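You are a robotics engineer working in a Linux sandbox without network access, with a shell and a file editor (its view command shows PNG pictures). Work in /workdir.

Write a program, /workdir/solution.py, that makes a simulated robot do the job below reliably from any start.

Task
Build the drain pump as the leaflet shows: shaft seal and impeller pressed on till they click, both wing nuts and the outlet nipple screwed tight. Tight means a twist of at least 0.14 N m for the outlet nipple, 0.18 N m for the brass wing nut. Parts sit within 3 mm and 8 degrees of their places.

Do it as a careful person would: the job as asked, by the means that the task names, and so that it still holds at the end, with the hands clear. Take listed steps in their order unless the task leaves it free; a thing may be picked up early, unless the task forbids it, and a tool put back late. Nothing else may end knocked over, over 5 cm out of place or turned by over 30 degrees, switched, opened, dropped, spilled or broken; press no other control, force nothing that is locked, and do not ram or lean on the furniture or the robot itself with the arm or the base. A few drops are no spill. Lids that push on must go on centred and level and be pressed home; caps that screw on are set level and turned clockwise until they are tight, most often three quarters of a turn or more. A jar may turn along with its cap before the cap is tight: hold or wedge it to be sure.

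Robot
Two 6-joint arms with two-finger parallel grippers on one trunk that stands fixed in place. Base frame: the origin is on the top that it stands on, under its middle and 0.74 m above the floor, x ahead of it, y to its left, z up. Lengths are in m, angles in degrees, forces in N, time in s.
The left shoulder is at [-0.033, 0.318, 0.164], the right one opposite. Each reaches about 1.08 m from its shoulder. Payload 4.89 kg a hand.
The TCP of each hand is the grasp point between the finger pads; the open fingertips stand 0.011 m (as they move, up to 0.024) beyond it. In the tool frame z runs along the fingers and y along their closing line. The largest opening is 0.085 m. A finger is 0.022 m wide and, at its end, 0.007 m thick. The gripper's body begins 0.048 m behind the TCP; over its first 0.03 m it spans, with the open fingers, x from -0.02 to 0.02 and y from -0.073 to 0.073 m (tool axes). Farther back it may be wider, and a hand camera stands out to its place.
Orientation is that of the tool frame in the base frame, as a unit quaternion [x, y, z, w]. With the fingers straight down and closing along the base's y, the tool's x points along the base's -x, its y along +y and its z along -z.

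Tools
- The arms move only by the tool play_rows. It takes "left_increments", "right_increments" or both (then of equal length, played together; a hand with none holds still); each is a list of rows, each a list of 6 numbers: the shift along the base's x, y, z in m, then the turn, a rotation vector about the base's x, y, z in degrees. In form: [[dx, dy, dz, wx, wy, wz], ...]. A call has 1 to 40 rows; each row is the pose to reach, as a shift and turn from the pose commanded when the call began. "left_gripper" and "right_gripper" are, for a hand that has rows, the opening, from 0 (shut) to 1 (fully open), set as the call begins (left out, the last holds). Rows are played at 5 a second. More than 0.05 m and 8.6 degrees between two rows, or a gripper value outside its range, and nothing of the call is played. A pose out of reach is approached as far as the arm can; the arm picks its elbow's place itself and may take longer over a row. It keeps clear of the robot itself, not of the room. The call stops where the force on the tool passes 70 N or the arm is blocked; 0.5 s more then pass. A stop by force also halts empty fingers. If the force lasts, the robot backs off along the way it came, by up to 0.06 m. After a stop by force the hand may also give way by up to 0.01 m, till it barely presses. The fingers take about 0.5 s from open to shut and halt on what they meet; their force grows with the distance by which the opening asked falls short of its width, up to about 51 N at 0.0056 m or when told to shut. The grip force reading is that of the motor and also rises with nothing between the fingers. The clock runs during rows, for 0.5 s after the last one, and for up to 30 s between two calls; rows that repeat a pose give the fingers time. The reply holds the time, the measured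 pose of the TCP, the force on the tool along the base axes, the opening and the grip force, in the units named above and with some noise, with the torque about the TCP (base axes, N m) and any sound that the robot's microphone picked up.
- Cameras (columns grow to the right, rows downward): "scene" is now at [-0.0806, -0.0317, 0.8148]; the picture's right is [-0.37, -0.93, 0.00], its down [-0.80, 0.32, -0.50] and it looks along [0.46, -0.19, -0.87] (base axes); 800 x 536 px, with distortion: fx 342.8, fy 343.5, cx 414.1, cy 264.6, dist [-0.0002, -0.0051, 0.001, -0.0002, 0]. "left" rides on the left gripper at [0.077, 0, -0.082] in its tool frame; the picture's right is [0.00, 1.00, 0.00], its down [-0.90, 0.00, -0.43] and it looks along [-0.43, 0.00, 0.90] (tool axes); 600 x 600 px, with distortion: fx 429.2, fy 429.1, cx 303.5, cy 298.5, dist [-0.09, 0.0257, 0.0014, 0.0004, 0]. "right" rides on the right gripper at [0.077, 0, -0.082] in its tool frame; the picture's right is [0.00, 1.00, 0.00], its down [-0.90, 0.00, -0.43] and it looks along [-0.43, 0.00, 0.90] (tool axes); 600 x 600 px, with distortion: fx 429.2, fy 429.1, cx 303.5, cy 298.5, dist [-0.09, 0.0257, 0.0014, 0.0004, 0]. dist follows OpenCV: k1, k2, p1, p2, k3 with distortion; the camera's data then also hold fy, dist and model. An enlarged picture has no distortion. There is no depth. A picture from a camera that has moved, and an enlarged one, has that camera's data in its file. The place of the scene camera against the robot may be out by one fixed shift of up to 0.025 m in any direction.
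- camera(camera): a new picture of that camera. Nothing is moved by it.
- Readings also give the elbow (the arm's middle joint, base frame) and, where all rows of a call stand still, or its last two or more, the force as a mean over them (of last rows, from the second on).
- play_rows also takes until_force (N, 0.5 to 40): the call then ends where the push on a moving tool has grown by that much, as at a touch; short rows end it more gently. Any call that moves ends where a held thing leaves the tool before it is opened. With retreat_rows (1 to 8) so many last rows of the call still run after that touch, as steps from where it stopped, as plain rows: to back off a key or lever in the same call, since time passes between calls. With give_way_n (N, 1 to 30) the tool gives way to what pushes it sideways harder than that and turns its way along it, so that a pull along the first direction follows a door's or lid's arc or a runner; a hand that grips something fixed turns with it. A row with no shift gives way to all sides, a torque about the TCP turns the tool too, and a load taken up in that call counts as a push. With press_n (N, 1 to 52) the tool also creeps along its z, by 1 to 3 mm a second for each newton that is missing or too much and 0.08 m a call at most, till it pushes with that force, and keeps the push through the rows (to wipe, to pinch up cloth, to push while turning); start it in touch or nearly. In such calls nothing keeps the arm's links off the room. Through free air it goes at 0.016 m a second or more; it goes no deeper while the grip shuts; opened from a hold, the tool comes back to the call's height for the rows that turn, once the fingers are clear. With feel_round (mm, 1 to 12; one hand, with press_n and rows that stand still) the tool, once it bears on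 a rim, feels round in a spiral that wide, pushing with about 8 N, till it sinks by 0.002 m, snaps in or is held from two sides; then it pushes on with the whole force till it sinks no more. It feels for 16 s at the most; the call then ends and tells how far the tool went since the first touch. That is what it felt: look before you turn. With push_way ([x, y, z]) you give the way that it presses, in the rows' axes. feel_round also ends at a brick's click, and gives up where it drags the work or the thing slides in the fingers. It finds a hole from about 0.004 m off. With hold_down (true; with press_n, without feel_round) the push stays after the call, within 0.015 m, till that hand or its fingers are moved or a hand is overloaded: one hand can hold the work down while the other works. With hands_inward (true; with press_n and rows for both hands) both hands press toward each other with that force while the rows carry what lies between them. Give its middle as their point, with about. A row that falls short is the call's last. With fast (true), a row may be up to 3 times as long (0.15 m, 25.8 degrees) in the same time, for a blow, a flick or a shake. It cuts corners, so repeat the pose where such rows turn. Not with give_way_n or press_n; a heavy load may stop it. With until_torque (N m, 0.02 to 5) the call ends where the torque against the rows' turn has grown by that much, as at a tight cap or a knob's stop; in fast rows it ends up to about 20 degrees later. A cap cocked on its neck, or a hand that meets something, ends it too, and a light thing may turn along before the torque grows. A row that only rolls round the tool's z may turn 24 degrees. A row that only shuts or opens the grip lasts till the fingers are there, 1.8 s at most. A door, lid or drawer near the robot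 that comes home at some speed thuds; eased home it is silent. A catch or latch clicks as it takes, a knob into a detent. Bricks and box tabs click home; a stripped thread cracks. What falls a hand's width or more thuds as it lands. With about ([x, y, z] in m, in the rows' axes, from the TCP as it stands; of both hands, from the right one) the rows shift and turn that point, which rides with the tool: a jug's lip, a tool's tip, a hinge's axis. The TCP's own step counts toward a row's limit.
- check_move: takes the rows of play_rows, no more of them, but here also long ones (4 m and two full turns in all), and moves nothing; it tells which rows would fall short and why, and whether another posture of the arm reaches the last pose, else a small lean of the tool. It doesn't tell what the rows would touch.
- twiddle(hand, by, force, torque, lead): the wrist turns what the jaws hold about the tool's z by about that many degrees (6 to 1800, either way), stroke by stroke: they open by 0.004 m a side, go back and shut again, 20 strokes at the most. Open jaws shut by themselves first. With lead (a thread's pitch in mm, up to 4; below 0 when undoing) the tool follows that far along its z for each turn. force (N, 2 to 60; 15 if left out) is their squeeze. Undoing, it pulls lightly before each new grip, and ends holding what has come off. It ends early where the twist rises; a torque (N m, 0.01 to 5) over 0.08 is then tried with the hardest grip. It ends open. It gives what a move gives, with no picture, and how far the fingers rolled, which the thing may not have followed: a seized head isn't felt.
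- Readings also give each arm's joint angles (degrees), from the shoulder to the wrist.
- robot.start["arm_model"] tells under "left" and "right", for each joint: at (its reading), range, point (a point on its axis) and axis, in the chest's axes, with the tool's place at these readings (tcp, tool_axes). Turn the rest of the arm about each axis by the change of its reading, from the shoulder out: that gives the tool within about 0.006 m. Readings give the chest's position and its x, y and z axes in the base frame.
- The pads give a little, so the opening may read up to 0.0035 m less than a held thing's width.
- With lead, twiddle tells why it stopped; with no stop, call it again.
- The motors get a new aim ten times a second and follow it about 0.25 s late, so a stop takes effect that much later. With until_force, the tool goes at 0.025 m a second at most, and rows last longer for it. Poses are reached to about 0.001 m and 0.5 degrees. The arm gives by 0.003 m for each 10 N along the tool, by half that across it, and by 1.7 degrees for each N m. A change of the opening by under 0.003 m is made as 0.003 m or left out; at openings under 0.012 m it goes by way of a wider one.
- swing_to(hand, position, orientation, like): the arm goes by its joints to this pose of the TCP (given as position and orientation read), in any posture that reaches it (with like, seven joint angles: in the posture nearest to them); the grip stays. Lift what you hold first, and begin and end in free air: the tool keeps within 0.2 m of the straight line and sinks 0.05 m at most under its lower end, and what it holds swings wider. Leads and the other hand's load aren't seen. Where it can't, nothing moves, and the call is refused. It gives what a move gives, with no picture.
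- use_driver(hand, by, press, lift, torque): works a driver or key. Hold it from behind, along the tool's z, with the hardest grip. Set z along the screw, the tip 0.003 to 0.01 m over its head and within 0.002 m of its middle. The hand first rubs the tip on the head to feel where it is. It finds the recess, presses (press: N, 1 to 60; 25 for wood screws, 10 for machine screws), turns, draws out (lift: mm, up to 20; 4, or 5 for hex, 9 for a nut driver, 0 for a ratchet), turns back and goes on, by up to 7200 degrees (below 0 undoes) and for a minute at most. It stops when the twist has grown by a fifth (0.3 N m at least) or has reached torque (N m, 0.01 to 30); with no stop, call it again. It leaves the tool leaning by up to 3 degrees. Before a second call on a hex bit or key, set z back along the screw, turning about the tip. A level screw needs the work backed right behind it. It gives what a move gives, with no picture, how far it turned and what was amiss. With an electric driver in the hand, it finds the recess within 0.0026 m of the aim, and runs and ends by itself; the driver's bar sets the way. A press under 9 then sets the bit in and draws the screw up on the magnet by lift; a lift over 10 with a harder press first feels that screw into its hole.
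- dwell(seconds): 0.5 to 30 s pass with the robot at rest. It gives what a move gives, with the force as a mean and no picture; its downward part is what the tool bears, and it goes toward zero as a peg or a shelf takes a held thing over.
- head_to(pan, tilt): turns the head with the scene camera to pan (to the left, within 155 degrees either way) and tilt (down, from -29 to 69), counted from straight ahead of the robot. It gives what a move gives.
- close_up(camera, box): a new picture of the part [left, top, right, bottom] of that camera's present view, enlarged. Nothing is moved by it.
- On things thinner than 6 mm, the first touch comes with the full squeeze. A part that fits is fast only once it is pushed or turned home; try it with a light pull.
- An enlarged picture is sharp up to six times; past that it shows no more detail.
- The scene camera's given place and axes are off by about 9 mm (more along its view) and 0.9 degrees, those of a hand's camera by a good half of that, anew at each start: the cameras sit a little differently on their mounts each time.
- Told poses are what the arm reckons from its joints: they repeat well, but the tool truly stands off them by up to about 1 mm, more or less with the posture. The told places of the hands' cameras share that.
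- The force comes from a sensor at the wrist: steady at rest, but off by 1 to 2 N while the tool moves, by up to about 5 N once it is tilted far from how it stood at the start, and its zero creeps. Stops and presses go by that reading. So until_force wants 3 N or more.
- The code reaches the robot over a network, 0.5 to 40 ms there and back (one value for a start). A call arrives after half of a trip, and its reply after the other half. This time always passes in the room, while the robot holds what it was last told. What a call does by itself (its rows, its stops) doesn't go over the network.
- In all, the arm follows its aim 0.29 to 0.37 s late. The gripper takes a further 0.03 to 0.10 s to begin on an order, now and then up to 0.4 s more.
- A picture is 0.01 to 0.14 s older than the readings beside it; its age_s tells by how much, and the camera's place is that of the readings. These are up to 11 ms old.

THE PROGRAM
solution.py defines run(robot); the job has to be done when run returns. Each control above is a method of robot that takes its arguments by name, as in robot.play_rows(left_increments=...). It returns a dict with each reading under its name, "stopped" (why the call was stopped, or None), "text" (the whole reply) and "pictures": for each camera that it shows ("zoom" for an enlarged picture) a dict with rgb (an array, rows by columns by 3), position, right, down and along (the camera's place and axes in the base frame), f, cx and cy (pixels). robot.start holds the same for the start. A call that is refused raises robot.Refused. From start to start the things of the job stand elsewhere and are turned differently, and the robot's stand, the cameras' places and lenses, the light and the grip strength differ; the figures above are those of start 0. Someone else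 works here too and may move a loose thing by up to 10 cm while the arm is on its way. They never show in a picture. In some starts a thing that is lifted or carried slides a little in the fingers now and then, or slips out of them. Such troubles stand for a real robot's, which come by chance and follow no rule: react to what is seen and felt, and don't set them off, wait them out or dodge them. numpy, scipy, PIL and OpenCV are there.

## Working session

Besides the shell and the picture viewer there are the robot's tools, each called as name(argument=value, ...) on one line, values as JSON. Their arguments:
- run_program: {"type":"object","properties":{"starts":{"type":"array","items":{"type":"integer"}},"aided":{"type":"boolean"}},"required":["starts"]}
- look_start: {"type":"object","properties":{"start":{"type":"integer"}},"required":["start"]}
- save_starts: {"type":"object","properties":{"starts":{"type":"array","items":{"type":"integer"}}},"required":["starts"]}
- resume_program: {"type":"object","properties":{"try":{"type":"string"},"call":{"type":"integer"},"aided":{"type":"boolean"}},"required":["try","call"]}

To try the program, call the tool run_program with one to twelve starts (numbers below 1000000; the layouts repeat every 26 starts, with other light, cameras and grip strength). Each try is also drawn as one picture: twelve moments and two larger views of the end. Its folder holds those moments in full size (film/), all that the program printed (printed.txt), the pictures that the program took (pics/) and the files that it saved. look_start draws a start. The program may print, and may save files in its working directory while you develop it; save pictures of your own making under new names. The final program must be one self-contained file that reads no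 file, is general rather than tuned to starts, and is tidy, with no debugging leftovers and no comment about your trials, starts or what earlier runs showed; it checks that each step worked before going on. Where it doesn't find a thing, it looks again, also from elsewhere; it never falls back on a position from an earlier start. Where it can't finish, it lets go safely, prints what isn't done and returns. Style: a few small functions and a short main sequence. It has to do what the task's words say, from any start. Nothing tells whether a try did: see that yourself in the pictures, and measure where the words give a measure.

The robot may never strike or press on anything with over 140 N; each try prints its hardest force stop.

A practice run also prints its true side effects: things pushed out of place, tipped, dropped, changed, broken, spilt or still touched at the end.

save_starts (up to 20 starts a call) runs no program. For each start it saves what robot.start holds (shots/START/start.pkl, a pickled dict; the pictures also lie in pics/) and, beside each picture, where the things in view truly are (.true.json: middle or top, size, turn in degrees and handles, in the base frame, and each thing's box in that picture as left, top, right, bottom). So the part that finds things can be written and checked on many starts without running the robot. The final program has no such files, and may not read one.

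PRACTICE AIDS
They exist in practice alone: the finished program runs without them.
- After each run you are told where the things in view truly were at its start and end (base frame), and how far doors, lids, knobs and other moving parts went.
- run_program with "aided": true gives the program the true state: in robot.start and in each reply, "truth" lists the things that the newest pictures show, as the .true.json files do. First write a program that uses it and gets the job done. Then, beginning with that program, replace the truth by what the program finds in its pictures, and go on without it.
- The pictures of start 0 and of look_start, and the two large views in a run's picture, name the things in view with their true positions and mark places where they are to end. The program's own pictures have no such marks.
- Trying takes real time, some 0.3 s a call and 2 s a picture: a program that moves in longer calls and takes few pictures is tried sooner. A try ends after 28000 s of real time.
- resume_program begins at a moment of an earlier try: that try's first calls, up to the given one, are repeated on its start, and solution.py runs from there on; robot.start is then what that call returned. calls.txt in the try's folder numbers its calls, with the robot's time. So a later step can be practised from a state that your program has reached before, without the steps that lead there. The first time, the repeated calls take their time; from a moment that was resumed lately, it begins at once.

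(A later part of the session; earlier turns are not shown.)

```bash
cd /workdir && cat src/h_hand.py
```

```text
# ---------------------------------------------------------------- measuring from close by

def fitted(views, thing, reach, turns, freedom=STANDING, reaches=FINE):
    """A twin of a thing, fitted to the views within reach of its supposed place and scored by the share that matches."""
    trials = [thing.at(thing.pose), thing.at(thing.pose)]
    slide(views[-1], trials[0], reach, turns)
    for trial in trials:
        trial.score = fit(views, trial, reaches, freedom)
    return max(trials, key=lambda trial: trial.score)


def accept(thing, twin, needs=0.42):
    if twin.score > needs:
        thing.pose, thing.doubt = twin.pose, CLOSE_DOUBT
    return twin.score > needs


def track(views, thing, reach, turns=(0,), freedom=STANDING):
    """Measures a thing that lies within reach of its supposed place; tells whether it is there."""
    return accept(thing, fitted(views, thing, reach, turns, freedom))


def sighted_at(view, thing, pose, height):
    """A twin of a thing at a pose, moved along the line of sight till its foot is at a height."""
    ray = view.camera[:3, 3] - thing.middle
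    return thing.at(frame(ray / ray[2] * (height - pose[2, 3])) @ pose)


def standing(views, thing, height, reach, turns):
    """A twin of a thing, fitted as standing at a height, or on the low thing that it would then be buried in."""
    trial = fitted(views, sighted_at(views[-1], thing, upright(thing.pose), height), reach, turns)
    measured = [other for other in views[-1].screens if other.doubt <= CLOSE_DOUBT]
    top = surface(measured, trial.pose[:3, 3] + 0.007 * UP)
    return fitted(views, sighted_at(views[-1], trial, trial.pose, top), 0.003, (0,)) if top > height + 2 * MM else trial


def bedded(view, thing):
    """A twin of a thing, moved along the line of sight onto what lies close under it."""
    gap = thing.bottom[2] - surface(view.screens, np.r_[thing.middle[:2], thing.bottom[2] + 3 * MM])
    return sighted_at(view, thing, thing.pose, thing.pose[2, 3] - gap * (-7 * MM < gap < 3 * MM))


def locate(views, thing, reach, turns=(0,), needs=0.42):
    """Like track, for a loose thing: if it matches badly as standing, it may be raised, lean or lie."""
    view = views[-1]
    heights = {0, thing.kind.floor, round(max(thing.bottom[2], 0), 3)}
    trials = [(0, standing(views, thing, height, reach, turns)) for height in heights]
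    if max(trial.score for _, trial in trials) < 0.68 and thing.name != 'motor':
        guesses = [sighted_at(view, thing, upright(thing.pose), height * MM) for height in (0, 7, 13, 19)]
        count = len(view.outline(thing)[0]) + 1
        for guess, freedom, handicap in [(thing, LEANING, 0.12), *((guess, RAISED, 0.08) for guess in guesses),
                                         *((guess, LEANING, 0.16) for guess in guesses)]:
            trial = bedded(view, fitted(views, guess, reach, (0,) if guess.tipped else turns, freedom, (5, 4, 3, 2, 2) + FINE))
            trial.score *= min(len(view.outline(trial)[0]) / count, 1)
            if -MM < trial.bottom[2] < max(heights) + 0.025 and tinted(view, trial):
                trials.append((handicap, trial))
    return accept(thing, max(trials, key=lambda pair: pair[1].score - pair[0])[1], needs)


def align(views, thing):
    """Finds the views' mount, and the place of the thing that they show; gives the share of edges that then match."""
    points, start, seen = thing.shape.edges[::8, :3], thing.pose, []
    for view in views:
        trial = thing.at(start)
        matches(view, trial, 0.03, (-4, 0, 4))
        seen.append(view.project(carry(trial.pose, points)))

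    def misses(x):
        views[0].mount[:], thing.pose = x[:6] * (MM, MM, MM, 0.1, 0.1, 0.1), displaced(start, np.r_[x[6:8] * MM, 0, 0, 0, x[8]])
        return np.r_[np.ravel([view.project(carry(thing.pose, points)) for view in views] - np.array(seen)) / 20, x[:6] / 6]

    misses(least_squares(misses, np.zeros(9)).x)
    return fit(views, thing, (4, 3, 2, 1.5, 1, 1, 0.7, 0.5, 0.5), STANDING, (0.01, 0.01, 0.01, 1, 1, 1))


def viewpoints(bench, arm, thing):
    """Plans, one at a time, to see a thing from four sides."""
    poses = []
    for distance in (0.26, 0.2, 0.26, 0.2):
        plan = viewpoint(bench, arm, thing, distance, poses) or viewpoint(bench, arm, thing, 0.32, poses)
        if plan:
            poses.append(plan.poses[-1])
            yield plan


def calibrate(bench, arm):
    """Finds how a hand's camera sits on its mount, by looking at one thing from several sides."""
    for thing in (thing for name in ('motor', 'housing', 'board', 'impeller', 'nipple') for thing in bench.named(name)):
        if len(list(viewpoints(bench, arm, thing))) < 3:
            continue
        views, trial = [], thing.at(thing.pose)
        for plan in viewpoints(bench, arm, thing):
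            go(bench, plan, plan.poses[-1], OPEN)
            views.append(bench.look_at(arm, thing, 0.025))
        arm.calibrated = len(views) > 2 and align(views, trial) > 0.55
        if arm.calibrated:
            thing.pose, thing.doubt = trial.pose, CLOSE_DOUBT
            return
        arm.mount[:] = 0
    raise Trouble(f'the {arm.hand} camera could not be set right')


def measure_hold(bench, arm):
    """Measures how the held thing sits in the fingers, where it may have slid or turned; tells whether it is seen."""
    thing, trials = arm.held, []
    views = [bench.look(arm, thing.middle, thing.shape.radius + 0.008)]
    swings = [(0, 0)] + [pair for angle in (7, -7, 14, -14, 21, -21) for pair in ((0, angle), (angle, 0))]
    pads = rise(fingertips(arm.width) - 6 * MM)
    for (tilt, turn), drop in itertools.product(swings, (0, 3, -3, 7, 11)):
        trial = thing.at(rise(-drop * MM) @ arm.pose @ pads @ frame(turn=(0, tilt, 0)) @ inv(pads) @ arm.hold @ spin(turn))
        trial.score = fit(views, trial, (3,) * bool(trials) + FINE, (0.0015, 0.0007, 0.003, 2, 5, 4), axes=arm.pose[:3, :3])
        trials.append(trial)
        if trial.score > 0.72:
            break
    best = max(trials, key=lambda trial: trial.score)
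    if best.score > 0.5 and lean(best.pose) < 1.5:
        best.pose = upright(best.pose)
        fit(views, best, FINE[-3:], (0.001, 0.001, 0.001, 0, 0, 2))
    if best.score > 0.5:
        thing.pose, arm.hold = best.pose, inv(arm.pose) @ best.pose
    return best.score > 0.5


def check_hold(bench, arm, closely=False):
    """Makes sure that the held thing is still there; the limp ring is only felt, the others are measured too."""
    if not arm.holding:
        raise Trouble(f'the {arm.held.name} slipped from the fingers')
    if arm.held.name != 'ring' and not (measure_hold(bench, arm) and lean(DOWN @ arm.hold) < 8) and closely:
        raise Trouble(f'the {arm.held.name} sits askew in the fingers')


# ---------------------------------------------------------------- picking up and setting down

class Grip(NamedTuple):
    """In mm: the fingertips' height over the foot, the width between the pads, the opening on the way in,
    how much less than the width is asked, and how far the TCP is from the axis. turns: where the pads may lie.
    along: for a grip that doesn't follow the part's lean, the place on the part's axis where it is taken."""
    tips: float
    width: float
    opening: float
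    squeeze: float = 99
    aside: float = 0
    turns: tuple = tuple(range(0, 360, 15))
    along: float = 0


GRIPS = {'motor': Grip(66.5, 46.7, 68, turns=(0, 180)), 'seal': Grip(3.3, 20, 34, squeeze=3.5),
         'impeller': Grip(1, 41.6, 56, turns=tuple(range(30, 360, 60))), 'ring': Grip(1.5, 6.7, 14, aside=25.5),
         'housing': Grip(36, 30.1, 46), 'nut': Grip(2, 14.4, 28, turns=(0, 180, 15, -15, 165, 195)),
         'ball': Grip(1, 16, 30), 'nipple': Grip(18, 17.8, 32)}
HIGH_GRIPS = {'nut': Grip(11.2, 2.8, 16, turns=(0, 180), along=14), 'ball': Grip(10.3, 15.3, 26)}
TIPPED_GRIPS = {'seal': Grip(1, 20, 34, squeeze=3.5, turns=(90, 270), along=9),
                'nut': Grip(1, 31, 46, turns=(90, 270), along=8.5), 'nipple': Grip(5, 17.8, 32, turns=(90, 270), along=27)}
UPRIGHT, TILTS = (0,), (0, 12, -12, 24, -24, 35, -35, 45, -45)


def grasp(grip, turn=0, tilt=0):
    """The tool's pose on a part; tilted, it leans about the closing line with its lower corner kept at height."""
    return (spin(turn) @ frame((0, grip.aside * MM, (grip.tips + 6 * abs(np.sin(np.radians(tilt)))) * MM)) @ DOWN
            @ frame(turn=(0, tilt, 0)) @ frame((5 * MM * np.sign(tilt), 0, -fingertips(grip.width * MM))))


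def footing(thing, grip):
    """The pose that a grip is taken on: the thing's own, or an upright one under a place on its axis."""
    x, y, _ = carry(thing.pose, UP * grip.along * MM)
    return frame((x, y, thing.bottom[2]), (0, 0, heading(thing.pose))) if grip.along else thing.pose


def grip_plan(bench, arm, thing, grip, tilts, spare):
    """A plan to take a thing by a grip, such that it can be set down upright; or None."""
    ways = list(itertools.product(grip.turns, tilts))
    grasps = np.array([grasp(grip, turn, tilt) for turn, tilt in ways])
    costs = np.array([abs(tilt) / 20 + (thing.name in ('nut', 'ring') and turn % 180 > 0) for turn, tilt in ways])
    if thing.name == 'ring' and bench.named('board'):
        grasps = spin(heading(bench.named('board')[0].pose) - heading(thing.pose) + 90) @ grasps
    if thing.name == 'housing' and bench.pump and arm is bench.builder:
        costs += np.nan_to_num(abs(joints_for(arm.hand, bench.pump.pose @ rise(0.08) @ grasps)[:, 5]) / 200, nan=9)
    poses = footing(thing, grip) @ grasps
    costs[(poses[:, :3, 2] @ thing.pose[:3, 2] > -0.6) | (poses[:, 2, 2] > -0.6)] = np.nan
    options, sight = [[backed(pose), pose] for pose in poses], np.pad(np.linspace(CAMERA, (0, 0, 0), 8), ((0, 0), (0, 1)))
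    plan = choose(bench, arm, options, costs, grip.opening * MM, sight, spare)
    if not plan or plan.cost > MISS_COST:
        plan = choose(bench, arm, options, costs, grip.opening * MM, NOTHING, spare)
    return plan and plan._replace(grip=grip)


def grips(thing):
    """The grips that a thing allows as it stands or lies, the lowest first."""
    if not thing.tipped:
        return [table[thing.name] for table in (GRIPS, HIGH_GRIPS) if thing.name in table]
    grip = TIPPED_GRIPS.get(thing.name)
    axis = grip and (carry(thing.pose, UP * grip.along * MM) - thing.bottom)[2] / MM
    return [grip._replace(tips=tips) for tips in np.arange(grip.tips, max(axis, grip.tips + 1), 3)] if grip else []


def grasp_plan(bench, arm, thing, tilts, roughly=False):
    """A plan to grasp a thing: upright by its usual grip, else by any that it allows; or None.

    Roughly, the small things round it are left out till they are seen from close by."""
    spare = [other for other in bench.things if other is thing or (thing.name, other.name) == ('ring', 'board')
             or roughly and other.doubt > CLOSE_DOUBT and other.name != 'leaflet']
    plans = (grip_plan(bench, arm, thing, grip, tilts, spare) for grip in grips(thing)
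             if grip is GRIPS[thing.name] or tilts != UPRIGHT)
    return next(filter(None, plans), None)


def inspect(bench, arm, thing):
    """Measures a thing that a hand's camera is near; gives the view of it, or forgets it if it is not there."""
    view = bench.look_at(arm, thing, 0.025)
    if not locate([view], thing, 0.022, range(0, thing.kind.period or 1, 5), needs=0.52):
        bench.mistaken.append(thing.at(thing.pose))
        lose(bench, thing)
        raise Trouble(f'the {thing.name} was not where it had been seen')
    return view


def look_over(bench, plan, thing):
    """Hovers over a thing and measures it and its neighbours; gives the view of it."""
    go(bench, plan, plan.poses[-1] @ rise(-0.09), plan.grip.opening * MM)
    wide = bench.look(plan.arm)
    for other in bench.things:
        if other.doubt > CLOSE_DOUBT and other.name not in ('leaflet', thing.name) and apart(other.pose, thing.pose) < 0.15:
            track([wide], other, 0.015, (-5, 0, 5))
    return inspect(bench, plan.arm, thing)


def reach_round(arm, thing, goal):
    """Lowers the open fingers round a thing, feeling for anything in their way."""
    last = np.r_[3 * MM * goal[:3, 2], 0, 0, 0]
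    if arm.line(goal @ rise(-3 * MM), 0.005, until_force=8) or arm.shift(last):
        arm.missed.append(goal)
        raise Trouble(f'the fingers met something at the {thing.name}')
    arm.expect(goal)


def reach_deeper(arm):
    """Draws the finger inside the ring off the rail that it lies on, and goes down as far as there is room; gives how far."""
    arm.shift(np.r_[-5 * MM * arm.pose[:3, 1], 0, 0, 0])
    height = arm.pose[2, 3]
    arm.lift(-7 * MM, 0.0025, until_force=4)
    return height - arm.pose[2, 3]


def take(bench, plan, thing, tilts):
    """Picks a thing up after a look from above and one from just over it."""
    arm, views = plan.arm, [look_over(bench, plan, thing)]
    plan = grasp_plan(bench, arm, thing, tilts)
    if not plan:
        raise Trouble(f'there is no room for the fingers round the {thing.name}')
    grip, height = plan.grip, 2 * thing.shape.radius if thing.tipped else thing.shape.height
    on_thing = inv(footing(thing, grip)) @ plan.poses[-1]
    over = (height + (9 - grip.tips) * MM) / -on_thing[2, 2]
    go(bench, plan, plan.poses[-1] @ rise(-over), grip.opening * MM)
    views.append(bench.look_at(arm, thing, 0.01))
    if not locate(views, thing, 0.004):
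        raise Trouble(f'the {thing.name} was not under the hand')
    reach_round(arm, thing, footing(thing, grip) @ on_thing)
    if thing.name == 'ring':
        on_thing = rise(-reach_deeper(arm)) @ on_thing
    if thing.tipped:
        on_thing = inv(thing.pose) @ arm.pose
    arm.grip((grip.width - grip.squeeze) * MM)
    if abs(arm.width - grip.width * MM) > 3.5 * MM:
        arm.grip(grip.opening * MM)
        raise Trouble(f'the fingers missed the {thing.name}')
    bench.things.remove(thing)
    bench.loose[thing.name] -= 1
    arm.held, arm.hold, arm.opening = thing, inv(on_thing), grip.opening * MM
    arm.line(arm.pose @ rise(-0.025), 0.01)
    check_hold(bench, arm)


def release(arm):
    """Opens the fingers and draws them back; gives the thing that they held."""
    thing, arm.held = arm.held, None
    arm.grip(arm.opening)
    arm.line(arm.pose @ rise(-0.05), 0.012)
    return thing


def lower(arm, height, force=5):
    """Lowers the held thing till it bears on something, to 3 mm under a height at most."""
    return arm.lift(height - 3 * MM - arm.held.pose[2, 3], 0.0025, until_force=force)


def free_spots(bench, thing):
    """Poses on the table where a thing has room, first those that are roomy, near and handy for the builder."""
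    others = [other for other in bench.things if other is not thing]
    turns = (0, 45, -45, 90) if thing.name == 'motor' else (0,)
    spots = np.array([frame(place) @ spin(heading(thing.pose) + turn) for place in bench.ground for turn in turns])
    edges = np.vstack([np.zeros(3), thing.shape.edges[::6, :3]]) * (1, 1, 0)
    balls = np.pad(edges @ spots[:, :3, :3].transpose(0, 2, 1) + spots[:, None, :3, 3], ((0, 0), (0, 0), (0, 1)))
    room = np.min([ball_gaps(balls, np.c_[FEET, (0, 0, 0), (0.12, 0.11, 0.11)])]
                  + [thing_gaps(other, balls) - 0.03 * (other is bench.pump) for other in others], axis=(0, 2))
    reach = norm(spots[:, :2, 3] - SHOULDER['right'][:2], axis=1)
    costs = (60 * np.maximum(abs(reach - 0.46) - 0.17, 0) + 40 * np.maximum(0.06 - room, 0)
             + 2 * norm(spots[:, :3, 3] - thing.pose[:3, 3], axis=1) + np.tile(np.abs(turns), len(bench.ground)) / 200)
    return spots[room > 0.008][np.argsort(costs[room > 0.008])]


def landings(bench, arm, thing, hold, opening):
    """Plans to set a thing down on the free spots that an arm reaches, the best first."""
    turns = np.array([spin(turn) for turn in range(0, 360, 180 if thing.name == 'motor' else 30)]) @ inv(hold)
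    for spot in free_spots(bench, thing):
        if np.isfinite(joints_for(arm.hand, spot @ turns)).any():
            options = [[backed(pose), pose] for pose in rise(0.007) @ spot @ turns]
            plan = choose(bench.supposing(thing), arm, options, 0, opening, thing.at(hold).balls)
            if plan:
                yield plan


def suits(bench, thing):
    """Whether the builder can work on a thing where it stands: grasp a part upright, turn its hand over the motor."""
    if thing.name != 'motor':
        plan = grasp_plan(bench, bench.builder, thing, UPRIGHT, roughly=True)
        return plan is not None and plan.cost < 2 * MISS_COST
    pump = thing.at(thing.pose)
    pump.shape = FINISHED
    places = [thing.pose @ frame((x * MM, y * MM, 0.15)) for x, y in ((0, 0), (-STUD, 0), (STUD, 0), (0, OUTLET))]
    poses = np.array([place @ spin(turn) @ DOWN for place in places for turn in range(0, 360, 30)])
    rolls = joints_for('right', poses)[:, 5]
    return (norm(thing.pose[:2, 3] - SHOULDER['right'][:2]) > 0.255 and np.isnan(rolls).sum() <= len(places)
            and choose(bench.supposing(thing, pump), bench.builder, [poses[np.isfinite(rolls)]], 0, 0.04, spare=[pump]) is not None)


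def landing(bench, arm, thing, hold, opening):
    """The best plan to set a thing down, and whether the builder can then work on it."""
    first = None
    for plan in itertools.islice(landings(bench, arm, thing, hold, opening), 12):
        moved, first = thing.at(on_table(plan.poses[-1] @ hold)), first or plan
        if suits(bench.supposing(thing, moved), moved):
            return plan, True
    return first, False


def set_down(bench, arm):
    """Sets what a hand holds on a free spot of the table."""
    plan, _ = landing(bench, arm, arm.held, arm.hold, arm.opening)
    if not plan:
        raise Trouble(f'there is no free spot for the {arm.held.name}')
    spot = on_table(plan.poses[-1] @ arm.hold)
    go(bench, plan, rise(0.02) @ plan.poses[-1])
    check_hold(bench, arm)
    arm.line(rise(0.012) @ spot @ inv(arm.hold))
    lower(arm, -4 * MM)
    thing = release(arm)
    thing.pose = on_table(thing.pose)
    bench.things.append(thing)
    bench.loose[thing.name] += 1


def mover(bench, thing, tilts):
    """A plan to grasp a thing for the hand that can then set it down best; or None."""
    choices = []
    for arm in (bench.builder, bench.helper):
        plan = grasp_plan(bench, arm, thing, tilts, roughly=True)
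        if not plan:
            continue
        end, good = landing(bench, arm, thing, inv(plan.poses[-1]) @ thing.pose, plan.grip.opening * MM)
        if end:
            choices.append((plan.cost + (arm is bench.helper) + 4 * (not good), plan))
    return min(choices, key=lambda choice: choice[0])[1] if choices else None


def relocate(bench, thing):
    """Carries a thing to where the builder can work on it, or else nearer to there."""
    tilts = TILTS[:3] if thing.name == 'motor' else TILTS
    for bench.margin in (ROOMY, TIGHT):
        plan = mover(bench, thing, tilts)
        if plan and plan.cost > MISS_COST and bench.margin == ROOMY:
            continue
        if plan and plan.arm.calibrated:
            take(bench, plan, thing, tilts)
            return set_down(bench, plan.arm)
        if plan:
            bench.margin = ROOMY
            return calibrate(bench, plan.arm)
    arm = thing.doubt > CLOSE_DOUBT and look_from(bench, thing, (0.22, 0.3))
    if not arm:
        lose(bench, thing)
        raise Trouble(f'neither hand can move the {thing.name}')
    inspect(bench, arm, thing)


def make_handy(bench, name):
    """Gives a thing of this name, standing where the builder can work on it."""
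    for _ in range(6):
        bench.margin = ROOMY
        survey(bench, [name])
        things = sorted(bench.named(name), key=lambda thing: apart(thing.pose, bench.builder.pose))
        if not things:
            bench.mistaken.clear()
            raise Trouble(f'found no {name}')
        handy = next((thing for thing in things if suits(bench, thing)), None)
        if not handy:
            relocate(bench, things[0])
        elif bench.builder.calibrated:
            return handy
        else:
            calibrate(bench, bench.builder)
    raise Trouble(f'the {name} could not be brought within reach')


def fetch(bench, name):
    """Gets a part upright into the builder's hand."""
    part = make_handy(bench, name)
    take(bench, grasp_plan(bench, bench.builder, part, UPRIGHT, roughly=True), part, UPRIGHT)
```

```bash
cd /workdir && cat src/d_kin.py src/e_arm.py
```

```text
# ---------------------------------------------------------------- the arms' geometry

UPPER, FORE, OFFSET, WRIST, FLANGE = 0.425, 0.392, 0.134, 0.1, 0.242
LIMITS = np.array([[-168, 168], [-92, 109], [12, 162], [-63, 270], [-167, 167], [-173, 173]])
OUTMOST = {'left': -30, 'right': -75}
HANDED = {'left': -1.0, 'right': 1.0}
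SHOULDER = {'left': np.array([0.06, 0.42, 0.164]), 'right': np.array([0.06, -0.42, 0.164])}
FEET = np.array([(0, 0), SHOULDER['left'][:2], SHOULDER['right'][:2]])
CAMERA = np.array([0.077, 0, -0.082])
SIGHT = np.array([-0.43, 0, 0.903])
OPEN = 0.085
NOTHING = np.zeros((0, 4))
MAST = np.vstack([np.linspace((0, 0, 0.1, 0.02), (-0.17, 0, 0.78, 0.02), 30),
                  np.linspace((-0.095, 0, 0.11, 0.022), (0.045, 0, 0.11, 0.022), 8),
                  np.linspace((0, 0, 0, 0.052), (0, 0, 0.08, 0.04), 4)])
FIRST_SHOULDER, FIRST_UPPER, FIRST_ELBOW, FIRST_WRIST, FIRST_CAMERA, FIRST_PAD, FIRST_LOAD = 6, 10, 22, 38, 52, 58, 64


def links(hand, joints):
    """For rows of joint angles: the directions and joints of the arm, and the tool's pose."""
    q, s = np.radians(np.atleast_2d(joints)).T[:, :, None], HANDED[hand]
    out = np.c_[np.cos(q[0]), s * np.sin(q[0]), 0 * q[0]]
    side, pitch = s * np.cross(UP, out), q[1] + q[2] - q[3]
    upper, fore, link, ahead = (np.sin(a) * out + np.cos(a) * UP
                                for a in (q[1], q[1] + q[2], pitch + np.pi / 2, pitch + np.pi))
    z = np.cos(q[4]) * side + np.sin(q[4]) * ahead
    x = np.cos(q[5]) * link + s * np.sin(q[5]) * np.cross(z, link)
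    elbow = SHOULDER[hand] + UPPER * upper
    wrist = elbow + FORE * fore
    tool = np.tile(np.eye(4), (len(z), 1, 1))
    tool[:, :3] = np.stack([-x, -np.cross(z, x), z, wrist + OFFSET * side + WRIST * link + FLANGE * z], 2)
    return side, upper, link, elbow, wrist, tool


def joints_for(hand, tools):
    """The joint angles, elbow up and ahead, for tool poses; NaN where there are none."""
    tools, s = np.reshape(tools, (-1, 4, 4)), HANDED[hand]
    x, z = tools[:, :3, 0], tools[:, :3, 2]
    centre = tools[:, :3, 3] - FLANGE * z - SHOULDER[hand]
    with np.errstate(invalid='ignore'):
        turn = np.arctan2(centre[:, 1], centre[:, 0]) - s * np.arcsin(OFFSET / norm(centre[:, :2], axis=1))
        out = np.c_[np.cos(turn), np.sin(turn), 0 * turn]
        bend = np.arccos(dot(z, s * np.cross(UP, out)))
        pitch = np.arctan2(-dot(z, out), -z[:, 2])
        link = np.cos(pitch)[:, None] * out - np.sin(pitch)[:, None] * UP
        ahead, above = dot(centre - WRIST * link, out), (centre - WRIST * link)[:, 2]
        elbow = np.arccos((ahead ** 2 + above ** 2 - UPPER ** 2 - FORE ** 2) / (2 * UPPER * FORE))
    shoulder = np.arctan2(ahead, above) - np.arctan2(FORE * np.sin(elbow), UPPER + FORE * np.cos(elbow))
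    roll = np.arctan2(-s * dot(x, np.cross(z, link)), -dot(x, link))
    joints = np.degrees(np.c_[s * turn, shoulder, elbow, shoulder + elbow - pitch, bend, roll])
    joints[:, 0] = (joints[:, 0] + 180) % 360 - 180
    joints[~((joints > LIMITS[:, 0]) & (joints < LIMITS[:, 1])).all(1) | (dot(centre, out) < 0.12)] = np.nan
    return joints


def posture(turn, roll, radius, height):
    """Joint angles that hold the fingers straight down at this distance from the arm's foot."""
    joints = joints_for('right', frame((SHOULDER['right'][0] + radius, SHOULDER['right'][1], height)) @ DOWN)[0]
    return np.r_[turn, joints[1:5], roll]


def body(hand, joints, width=OPEN, load=NOTHING):
    """The arm as a chain of balls (x, y, z, radius) for rows of joint angles, and its load (balls in tool axes)."""
    side, _, link, elbow, wrist, tool = links(hand, joints)
    base, flange = SHOULDER[hand] + 0 * side, wrist + OFFSET * side + WRIST * link
    limbs = ((base - 0.155 * UP, base - 0.155 * UP, 0.064, 1), (base - 0.1 * UP, base + 0.02 * UP, 0.06, 5),
             (base + 0.068 * side, base + 0.158 * side, 0.06, 4), (base + 0.138 * side, elbow + 0.138 * side, 0.05, 12),
             (elbow + 0.03 * side, elbow + 0.15 * side, 0.06, 4), (elbow, wrist, 0.04, 12),
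             (wrist - 0.013 * side, wrist + 0.127 * side, 0.056, 4), (flange - 0.14 * link, flange, 0.04, 5),
             (flange, flange + 0.14 * tool[:, :3, 2], 0.044, 5))
    half, tip = width / 2, fingertips(width)
    finger = ((0, 0.044 + 0.22 * width, -0.058, 0.018), (0, half + 0.014, -0.035, 0.018), (0, half + 0.004, tip - 0.024, 0.013),
              (-0.006, half + 0.003, tip - 0.006, 0.006), (0.006, half + 0.003, tip - 0.006, 0.006))
    gripper = np.vstack([(0.055, 0, -0.11, 0.022), (0.082, 0, -0.097, 0.02),
                         *((x, s * y, z, r) for x, y, z, r in finger for s in SIDES), load])
    centres = [np.linspace(a, b, count, axis=1) for a, b, _, count in limbs]
    centres = np.hstack(centres + [gripper[:, :3] @ tool[:, :3, :3].transpose(0, 2, 1) + tool[:, None, :3, 3]])
    radii = np.concatenate([[r] * count for _, _, r, count in limbs] + [gripper[:, 3]])
    return np.dstack([centres, radii + 0 * centres[..., 0]])
# ---------------------------------------------------------------- driving an arm

class Arm:
    def __init__(self, robot, hand):
        self.robot, self.hand, self.reply = robot, hand, robot.start
        self.mount, self.calibrated, self.clicks = np.zeros(6), False, 0
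        self.held, self.hold, self.asked, self.opening = None, None, OPEN, OPEN
        self.outmost, self.missed = min(self.joints[0], OUTMOST[hand]), []

    def reading(self, name):
        return np.array(self.reply[f'{self.hand}_{name}'])

    @property
    def pose(self):
        return frame(self.reading('position'), Rotation.from_quat(self.reading('orientation')).as_rotvec(degrees=True))

    @property
    def joints(self):
        return np.delete(self.reading('joint angles'), 2)

    @property
    def width(self):
        return float(self.reading('width'))

    @property
    def holding(self):
        """Whether the held thing still keeps the fingers apart."""
        return self.held is not None and self.width > self.asked + 0.8 * MM

    @property
    def load(self):
        return NOTHING if self.held is None else self.held.at(self.hold).balls

    @property
    def balls(self):
        return body(self.hand, self.joints, self.width, self.load)[0]

    def play(self, rows, width=None, **options):
        """Plays rows; tells why they were stopped, if they were."""
        options[f'{self.hand}_increments'], carried = np.asarray(rows, float).tolist(), self.holding
        if width is not None:
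            self.asked = float(np.clip(width, 0, OPEN))
            options[f'{self.hand}_gripper'] = self.asked / OPEN
        self.reply = self.robot.play_rows(**options)
        self.clicks += bool(re.search('heard:.*(snap|click)', self.reply['text']))
        if carried:
            self.held.pose = self.pose @ self.hold
        if carried and not self.holding:
            raise Trouble(f'the {self.held.name} slipped from the fingers')
        return self.reply['stopped']

    def grip(self, width):
        self.play(np.zeros((3, 6)), width)

    def shift(self, row, step=0.02, **options):
        """Goes straight by a shift and turn, in rows of the given length."""
        count = min(int(max(norm(row[:3]) / step, norm(row[3:]) / 7)) + 1, 39)
        return self.play(np.minimum(np.arange(1, count + 2) / count, 1)[:, None] * row, **options)

    def lift(self, height, step=0.02, **options):
        return self.shift(np.array([0, 0, height, 0, 0, 0]), step, **options)

    def line(self, goal, step=0.02, **options):
        return self.shift(difference(self.pose, goal), step, **options)

    def follow(self, path, width=None):
        """Goes through rows of joint angles that lie close together."""
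        tools = links(self.hand, path)[-1]
        steps = np.array([difference(a, b) for a, b in zip(tools, tools[1:])])
        stride = 0.022 if self.held else 0.038
        effort = np.r_[0, np.cumsum(np.max([norm(steps[:, :3], axis=1) / stride, norm(steps[:, 3:], axis=1) / 7,
                                            abs(np.diff(path, axis=0))[:, :3].max(1) / 5], 0))]
        marks = np.linspace(0, effort[-1], int(effort[-1]) + 2)[1:]
        rows = links(self.hand, np.transpose([np.interp([*marks, marks[-1]], effort, angles) for angles in path.T]))[-1]
        for chunk in np.array_split(rows, len(rows) // 24 + 1):
            if self.play(difference(self.pose, chunk), width) or not alike(self.pose, chunk[-1], 0.01, 5):
                reached = norm(difference(self.pose, rows) / (0.038, 0.038, 0.038, 7, 7, 7), axis=1).argmin()
                self.missed.append(rows[-1])
                self.line(rows[reached])
                self.play(difference(self.pose, rows[reached::-1][:4]))
                raise Trouble(f'the {self.hand} arm was held up on its way')

    def expect(self, goal):
        """Checks that the tool got to a pose, and notes it if not."""
        if not alike(self.pose, goal, 0.004, 3):
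            self.missed.append(goal)
            raise Trouble(f'the {self.hand} hand did not get where it should')

    def zoom(self, point=None, radius=None):
        """A picture from the hand's camera, enlarged to a radius round a point if one is given."""
        box = np.array([0, 0, 600, 600])
        if point is not None:
            offset = carry(inv(self.pose), point) - CAMERA
            depth = offset @ SIGHT
            pixel = 300 + 429 * np.array([offset[1], offset @ np.cross(SIGHT, (0, 1, 0))]) / depth
            half = np.clip(429 * radius / depth, 55, 300)
            middle = np.clip(pixel, half, 600 - half)
            box = np.r_[middle - half, middle + half]
        return self.robot.close_up(camera=self.hand, box=[int(b) for b in box])['pictures']['zoom']
```

```bash
cd /workdir && cat src/f_plan.py
```

```text
# ---------------------------------------------------------------- keeping clear of everything

TRANSIT, SHOULDER_MARGIN, ROOMY, TIGHT = 0.2, 0.028, 0.03, 0.015
DRAWN_IN, MISS_COST = (0.33, 0.42), 6
CHANCE = np.random.default_rng(0)
HEAD_DOUBT, HAND_DOUBT, CLOSE_DOUBT = 0.05, 0.012, 0.002
GROUND = np.array(list(itertools.product(np.arange(-0.4, 0.9, 0.03), np.arange(-0.9, 0.9, 0.03), [0])))


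class Bench:
    """The two arms, the margin that they keep to the robot's own parts, and what is known of the things on the table."""

    def __init__(self, robot):
        self.robot, self.builder, self.helper = robot, Arm(robot, 'right'), Arm(robot, 'left')
        self.things, self.pump, self.screws, self.ground, self.hint = [], None, {}, None, None
        self.loose = {name: kind.count for name, kind in KINDS.items()}
        self.glances, self.margin, self.mistaken, self.lost = np.zeros(len(GROUND)), ROOMY, [], set()

    def other(self, arm):
        return self.helper if arm is self.builder else self.builder

    def named(self, name):
        return [thing for thing in self.things if thing.name == name]

    def in_front(self, points):
        """Which points lie on the stretch of table that the leaflet faces, where the work is laid out."""
        across, ahead = carry(inv(self.named('leaflet')[0].pose), points).T[:2]
        return (abs(across - 0.05) < 0.58) & (abs(ahead + 0.24) < 0.36) & ((abs(across) > 0.2) | (ahead < -0.11))

    def look(self, arm, point=None, radius=None):
        balls = np.vstack([MAST, arm.balls[:FIRST_WRIST], self.other(arm).balls])
        return View(arm.zoom(point, radius), arm.mount, balls, arm.pose, arm.width)

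    def look_at(self, arm, thing, margin):
        view = self.look(arm, thing.middle, thing.shape.radius + margin)
        view.screens = [other for other in self.things if other is not thing]
        return view

    def supposing(self, thing, *moved):
        """The bench as it would be with a thing taken away, or moved."""
        future = copy.copy(self)
        future.things = [other for other in self.things if other is not thing] + list(moved)
        future.loose = {**self.loose, thing.name: len(future.named(thing.name))}
        return future


def offsets(thing, points):
    """How far points lie beside each of a thing's solids, and above it or under the thing's foot."""
    x, y, half_x, half_y, r, _, top = thing.shape.solids.T
    u, v, w = np.moveaxis(carry(inv(thing.pose), points), -1, 0)[..., None]
    return np.hypot(np.maximum(abs(u - x) - half_x, 0), np.maximum(abs(v - y) - half_y, 0)) - r, w - top, -w


def thing_gaps(thing, balls):
    """The gap between each ball and a thing, whose solids count as reaching down to its foot."""
    beside, above, under = offsets(thing, balls[..., :3])
    return np.hypot((beside - thing.doubt).clip(0), np.maximum(above + 2 * MM, under).clip(0)).min(-1) - balls[..., 3]


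def surface(things, points):
    """The height of what lies under each point, or just over it: the table or a top of one of the things."""
    tops = [0 * points[..., 2]]
    for beside, above, _ in (offsets(thing, points) for thing in things):
        tops.append(np.where((beside <= 0) & (above > -4 * MM), points[..., 2:] - above, 0).max(-1))
    return np.max(tops, 0)


def ball_gaps(balls, others):
    """The gap between each ball and the nearest of the others."""
    gaps = cdist(balls.reshape(-1, 4)[:, :3], others[:, :3]) - others[:, 3]
    return gaps.min(1).reshape(balls.shape[:-1]) - balls[..., 3]


def leeway(bench, balls, spare=()):
    """The room that each ball of an arm has beyond its margin to the mast, its own arm, the table and the things.

    The pads and the load may touch the things in spare."""
    index, heights = np.arange(balls.shape[1]), balls[..., 2] - balls[..., 3]
    gaps = ball_gaps(balls, MAST) - np.where(index < FIRST_CAMERA, bench.margin - 0.012, 0.008)
    outer, inner = balls[:, FIRST_WRIST:, None], balls[:, None, :FIRST_ELBOW]
    own = norm(outer[..., :3] - inner[..., :3], axis=3) - outer[..., 3] - inner[..., 3] - bench.margin
    gaps[:, FIRST_WRIST:] = np.minimum(gaps[:, FIRST_WRIST:], own.min(2))
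    low = (index >= FIRST_SHOULDER) & ((index < FIRST_PAD) | (index < FIRST_LOAD) & (heights < -MM))
    gaps[low] = np.minimum(gaps, heights)[low]
    margins = np.select([index < FIRST_UPPER, index < FIRST_PAD, index < FIRST_LOAD], [SHOULDER_MARGIN, 0.005, MM], 0.005)
    for thing in bench.things:
        part = slice(FIRST_SHOULDER, FIRST_PAD if thing in spare else None)
        margin = np.maximum(margins[part], 0.016 * (thing.name == 'leaflet'))
        gaps[:, part] = np.minimum(gaps[:, part], thing_gaps(thing, balls[:, part]) - margin)
    return gaps


def between(start, goal):
    return np.linspace(start, goal, int((abs(goal - start) / (1.5, 1.5, 1.5, 3, 3, 5)).max()) + 2)


def shortest(nodes, free):
    """The shortest way from the first row of joint angles to the second, over others, along free legs; or None."""
    costs, checked = cdist(*[nodes * (1, 1, 1, 0.5, 0.5, 0.5)] * 2, 'chebyshev') + 5, set()
    for _ in range(300):
        lengths, before = dijkstra(costs, indices=1, return_predecessors=True)
        if np.isinf(lengths[0]):
            break
        legs = [(0, before[0])]
        while legs[-1][1] != 1:
            legs.append((legs[-1][1], before[legs[-1][1]]))
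        for i, j in sorted(set(legs) - checked):
            if not free(between(nodes[i], nodes[j])).all():
                costs[i, j] = costs[j, i] = np.inf
                break
            checked.add((i, j))
        else:
            return np.vstack([between(nodes[i], nodes[j]) for i, j in legs])
    return None


def clearance(bench, arm, joints, width):
    """For rows of joint angles: the leeway of each ball, also to the other arm, and the wrist's to the arm's foot."""
    balls = body(arm.hand, joints, width, arm.load)
    gaps = np.minimum(leeway(bench, balls), ball_gaps(balls, bench.other(arm).balls) - ROOMY)
    side, _, link, _, wrist, _ = links(arm.hand, joints)
    ahead = HANDED[arm.hand] * dot(wrist + WRIST * link - SHOULDER[arm.hand], np.cross(side, UP))
    return np.c_[gaps, ahead - 0.125]


def route(bench, arm, start, goal, width):
    """Rows of joint angles from a start to a goal, at transit height or above (with a load, little above), all clear."""
    def room(joints, ceiling):
        heights = links(arm.hand, joints)[-1][:, 2, 3]
        return np.c_[clearance(bench, arm, joints, width), heights - TRANSIT + 0.01, ceiling - heights]

    ends = links(arm.hand, [start, goal])[-1]
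    raised = joints_for(arm.hand, [rise(up) @ end for end in ends for up in (0.07, 0.15, 0.23)])
    sideways = joints_for(arm.hand, [frame(shift) @ tool for tool in links(arm.hand, np.linspace(start, goal, 5)[1:-1])[-1]
                                     for shift in rim(4, 0)[::2, :3] * 0.015])
    places = (0.27, 0.3), (0.3, 0.42), (0.38, 0.25), (0.45, 0.42), (0.55, 0.3), (0.65, 0.42), (0.28, 0.21), (0.5, 0.21)
    upright_ones = [posture(turn, roll, *place) for turn in (start[0], goal[0]) for roll in (start[5], goal[5])
                    for place in places]
    tiers = [(0, 0.02, 0.29), (12, 0.015, 0.29), (0, 0.02, 9), (12, 0.015, 9), (12, 0.005, 9), (30, 0, 9)]
    for count, spare, ceiling in tiers[0 if arm.held else 2:]:
        at_ends = room([start, goal], ceiling).min(0)
        least = np.minimum(at_ends - 4 * MM, spare).clip(np.minimum(at_ends, 0)) - MM
        scattered = np.repeat([start, goal], count, 0) + CHANCE.normal(0, (12, 15, 15, 20, 15, 25), (2 * count, 6))
        nodes = np.vstack([start, goal, raised, upright_ones, sideways[:2 * count], np.clip(scattered, *LIMITS.T)])
        path = shortest(nodes[(room(nodes, ceiling) > least).all(1)], lambda joints: room(joints, ceiling) > least)
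        if path is not None:
            return path
    arm.missed.append(ends[1])
    raise Trouble(f'the {arm.hand} arm has no free way')


def kept_low(bench, arm, path):
    """A loaded arm's path, let down along the fingers as far as there is room, also over things not yet found."""
    tools, depths, free = links(arm.hand, path)[-1], np.zeros(len(path)), np.ones(len(path), bool)
    unfound = [KINDS[name].shape.height for name, count in bench.loose.items() if len(bench.named(name)) < count]
    lowest = np.min(tools[:, 2, :3] @ arm.load[:, :3].T, 1) + tools[:, 2, 3]
    least = np.minimum(clearance(bench, arm, path, arm.width) - 4 * MM, 0.01)
    for level in np.arange(0.018 + max([0.007, *unfound]), lowest.max(), 0.012)[::-1]:
        deeper = np.maximum(lowest - level, 0) / -tools[:, 2, 2]
        joints = joints_for(arm.hand, tools @ [rise(depth) for depth in deeper])
        free &= (clearance(bench, arm, joints, arm.width) > least).all(1)
        depths[free] = deeper[free]
    index = np.arange(len(path))
    depths = (depths + 0.014 * np.maximum(abs(index - index[:, None]) - 1, 0)).min(1)
    joints = joints_for(arm.hand, tools @ [rise(depth) for depth in depths])
    return np.where(np.isnan(joints), path, joints)


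def backed(pose, height=TRANSIT):
    """A tool pose drawn back along the fingers till it is at least so high."""
    return pose @ rise(max(height - pose[2, 3], 0) / pose[2, 2])


def go_straight(arm, goal, width=None):
    if (width or not alike(arm.pose, goal, 2 * MM, 1)) and arm.line(goal, 0.025, width=width):
        raise Trouble(f'the {arm.hand} hand met something')


def travel(bench, arm, goal, width=None):
    """Takes the tool to a pose: back along the fingers, across, and in along the fingers."""
    step = difference(arm.pose, goal)
    if norm(step[:2]) < 0.02 and norm(step[3:]) < 20 and not abs(joints_for(arm.hand, goal)[0, 5] - arm.joints[5]) > 30:
        go_straight(arm, goal, width)
        return arm.expect(goal)
    start, end = joints_for(arm.hand, [backed(arm.pose), backed(goal)])
    if not arm.held or np.isnan(start).any():
        go_straight(arm, backed(arm.pose))
        start = arm.joints
    path = route(bench, arm, start, end, width or arm.width)
    path = kept_low(bench, arm, path) if arm.held else path
    first, last = links(arm.hand, path[[0, -1]])[-1]
    if arm.held:
        go_straight(arm, first)
    way_in = joints_for(arm.hand, [displaced(last, part * difference(last, goal)) for part in np.linspace(0, 1, 21)])
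    arm.follow(np.vstack([path, way_in]), width)
    arm.expect(goal)


def turn_range(bench, arm):
    """How far an arm may turn on its foot. Its shoulder, which sweeps low, keeps off the tall things; the builder's
    stands still till the motor is located, and the helper turns outward only where it stays over the work's table."""
    now = arm.joints[0]
    if arm is bench.builder and bench.loose['motor'] > sum(thing.doubt < HEAD_DOUBT for thing in bench.named('motor')):
        return now - 2, now + 2
    turns = now + np.arange(-330, 331, 2)
    balls = body(arm.hand, posture(0, 0, *DRAWN_IN) + np.outer(turns, np.eye(6)[0]))
    blocked = abs(turns) > LIMITS[0, 1]
    if arm is bench.helper:
        blocked |= (abs(turns - 20) > 110) | (turns < arm.outmost) & ~bench.in_front(balls[:, FIRST_UPPER - 1, :3])
    for thing in bench.named('motor') + bench.named('leaflet'):
        gaps = thing_gaps(thing, balls[:, FIRST_SHOULDER:FIRST_UPPER]).min(1)
        blocked |= gaps < min(SHOULDER_MARGIN, gaps[len(turns) // 2])
    return turns[blocked & (turns < now)].max() + 2, turns[blocked & (turns > now)].min() - 2


def sweep(arm, joints):
    """The balls of an arm on its direct way to some joint angles."""
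    return body(arm.hand, np.linspace(arm.joints, joints, 12))


def waiting_places(bench, arm):
    """Joint angles at which an arm may wait, with their costs: as it stands, or drawn in and turned aside."""
    now, (low, high), others = arm.joints[0], turn_range(bench, arm), bench.other(arm).balls
    turns = np.unique(np.clip(np.r_[now, -150:151:15], low, high))
    joints = np.array([posture(turn, 0, *DRAWN_IN) for turn in turns])
    balls = body(arm.hand, joints, arm.width, arm.load)
    clear = leeway(bench, balls)[:, FIRST_UPPER + 2:].min(1) > 0
    clear &= ball_gaps(balls, others).min(1) > ROOMY
    cut_off = [ball_gaps(sweep(arm, place), others).min() < TIGHT for place in joints]
    missed = sum(alike(pose, links(arm.hand, joints)[-1], 0.05, 20) for pose in arm.missed)
    costs = 0.3 + abs(turns - now) / 300 + 0.8 * np.array(cut_off) + 3 * missed
    places = [(0.0, arm.joints), *zip(costs[clear], joints[clear])]
    return [(cost + max(arm.outmost - place[0], 0) / 40, place) for cost, place in places]


class Plan(NamedTuple):
    cost: float
    arm: Arm
    poses: np.ndarray
    wait: np.ndarray
    grip: tuple = None


def choose(bench, arm, options, costs=0, width=OPEN, load=NOTHING, spare=()):
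    """The cheapest option (a row of tool poses) that an arm can take, with the other arm's waiting place; or None."""
    options, other = np.array(options), bench.other(arm)
    joints = joints_for(arm.hand, options).reshape(len(options), -1, 6)
    costs = costs + (abs(joints[:, 0] - arm.joints) / (200, 200, 200, 400, 400, 400)).max(1) + 0 * joints.sum((1, 2))
    costs += MISS_COST * sum(alike(pose, options[:, -1], 0.1, 20) for pose in arm.missed)
    low, high = turn_range(bench, arm)
    costs[((joints[..., 0] < low) | (joints[..., 0] > high)).any(1)] = np.nan
    order, places = np.argsort(costs)[:np.isfinite(costs).sum()], None
    for batch in (order[k:k + 36] for k in range(0, len(order), 36)):
        balls = body(arm.hand, joints[batch].reshape(-1, 6), width, load)
        room = leeway(bench, balls, spare).reshape(len(batch), -1).min(1)
        if room.max() < 0:
            continue
        batch, balls, room = batch[room >= 0], balls.reshape(len(batch), -1, 4)[room >= 0], room[room >= 0]
        places, plans = places or waiting_places(bench, other), []
        for cost, wait in places:
            there = body(other.hand, wait, other.width, other.load)[0]
            inner, outer = (ball_gaps(balls, part).min(1) - bench.margin for part in np.split(there, [FIRST_UPPER + 4]))
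            tight = np.interp(np.minimum(room, inner), (0, 0.015, 0.06), (1.2, 0.3, 0)) + 8 * np.maximum(0.15 - outer, 0)
            totals = np.where(np.minimum(inner, outer) > 0, costs[batch] + cost + tight, np.inf)
            index = batch[totals.argmin()]
            in_the_way = ball_gaps(sweep(arm, joints[index, 0]), there).min() < TIGHT
            plans.append(Plan(totals.min() + 0.8 * in_the_way, arm, options[index], wait))
        best = min(plans, key=lambda plan: plan.cost)
        if np.isfinite(best.cost):
            return best
    return None


def wait_at(bench, arm, joints):
    if abs(joints - arm.joints).max() > 1:
        travel(bench, arm, links(arm.hand, joints)[-1][0])


def make_way(bench, plan):
    """Sends the other arm to the plan's waiting place; if it cannot get by, the plan's own arm steps aside first."""
    arm, other = plan.arm, bench.other(plan.arm)
    try:
        wait_at(bench, other, plan.wait)
    except Trouble:
        passing = sweep(other, plan.wait).reshape(-1, 4)
        _, aside = min(waiting_places(bench, arm),
                       key=lambda place: place[0] - 100 * min(ball_gaps(body(arm.hand, place[1]), passing).min(), 0.06))
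        wait_at(bench, arm, aside)
        wait_at(bench, other, plan.wait)


def wake(arm):
    """Lifts a hand over everything, and unfolds an arm that stands bent over backward."""
    if arm.lift(0.39 - arm.pose[2, 3]):
        raise Trouble(f'the {arm.hand} hand could not rise')
    if not abs(joints_for(arm.hand, arm.pose)[0] - arm.joints).max() < 5:
        joints = posture(arm.joints[0], arm.joints[5], 0.25, 0.42)
        pose = links(arm.hand, joints)[-1][0]
        arm.reply = arm.robot.swing_to(hand=arm.hand, position=pose[:3, 3].tolist(), like=np.insert(joints, 2, 0).tolist(),
                                       orientation=Rotation.from_matrix(pose[:3, :3]).as_quat().tolist())
```

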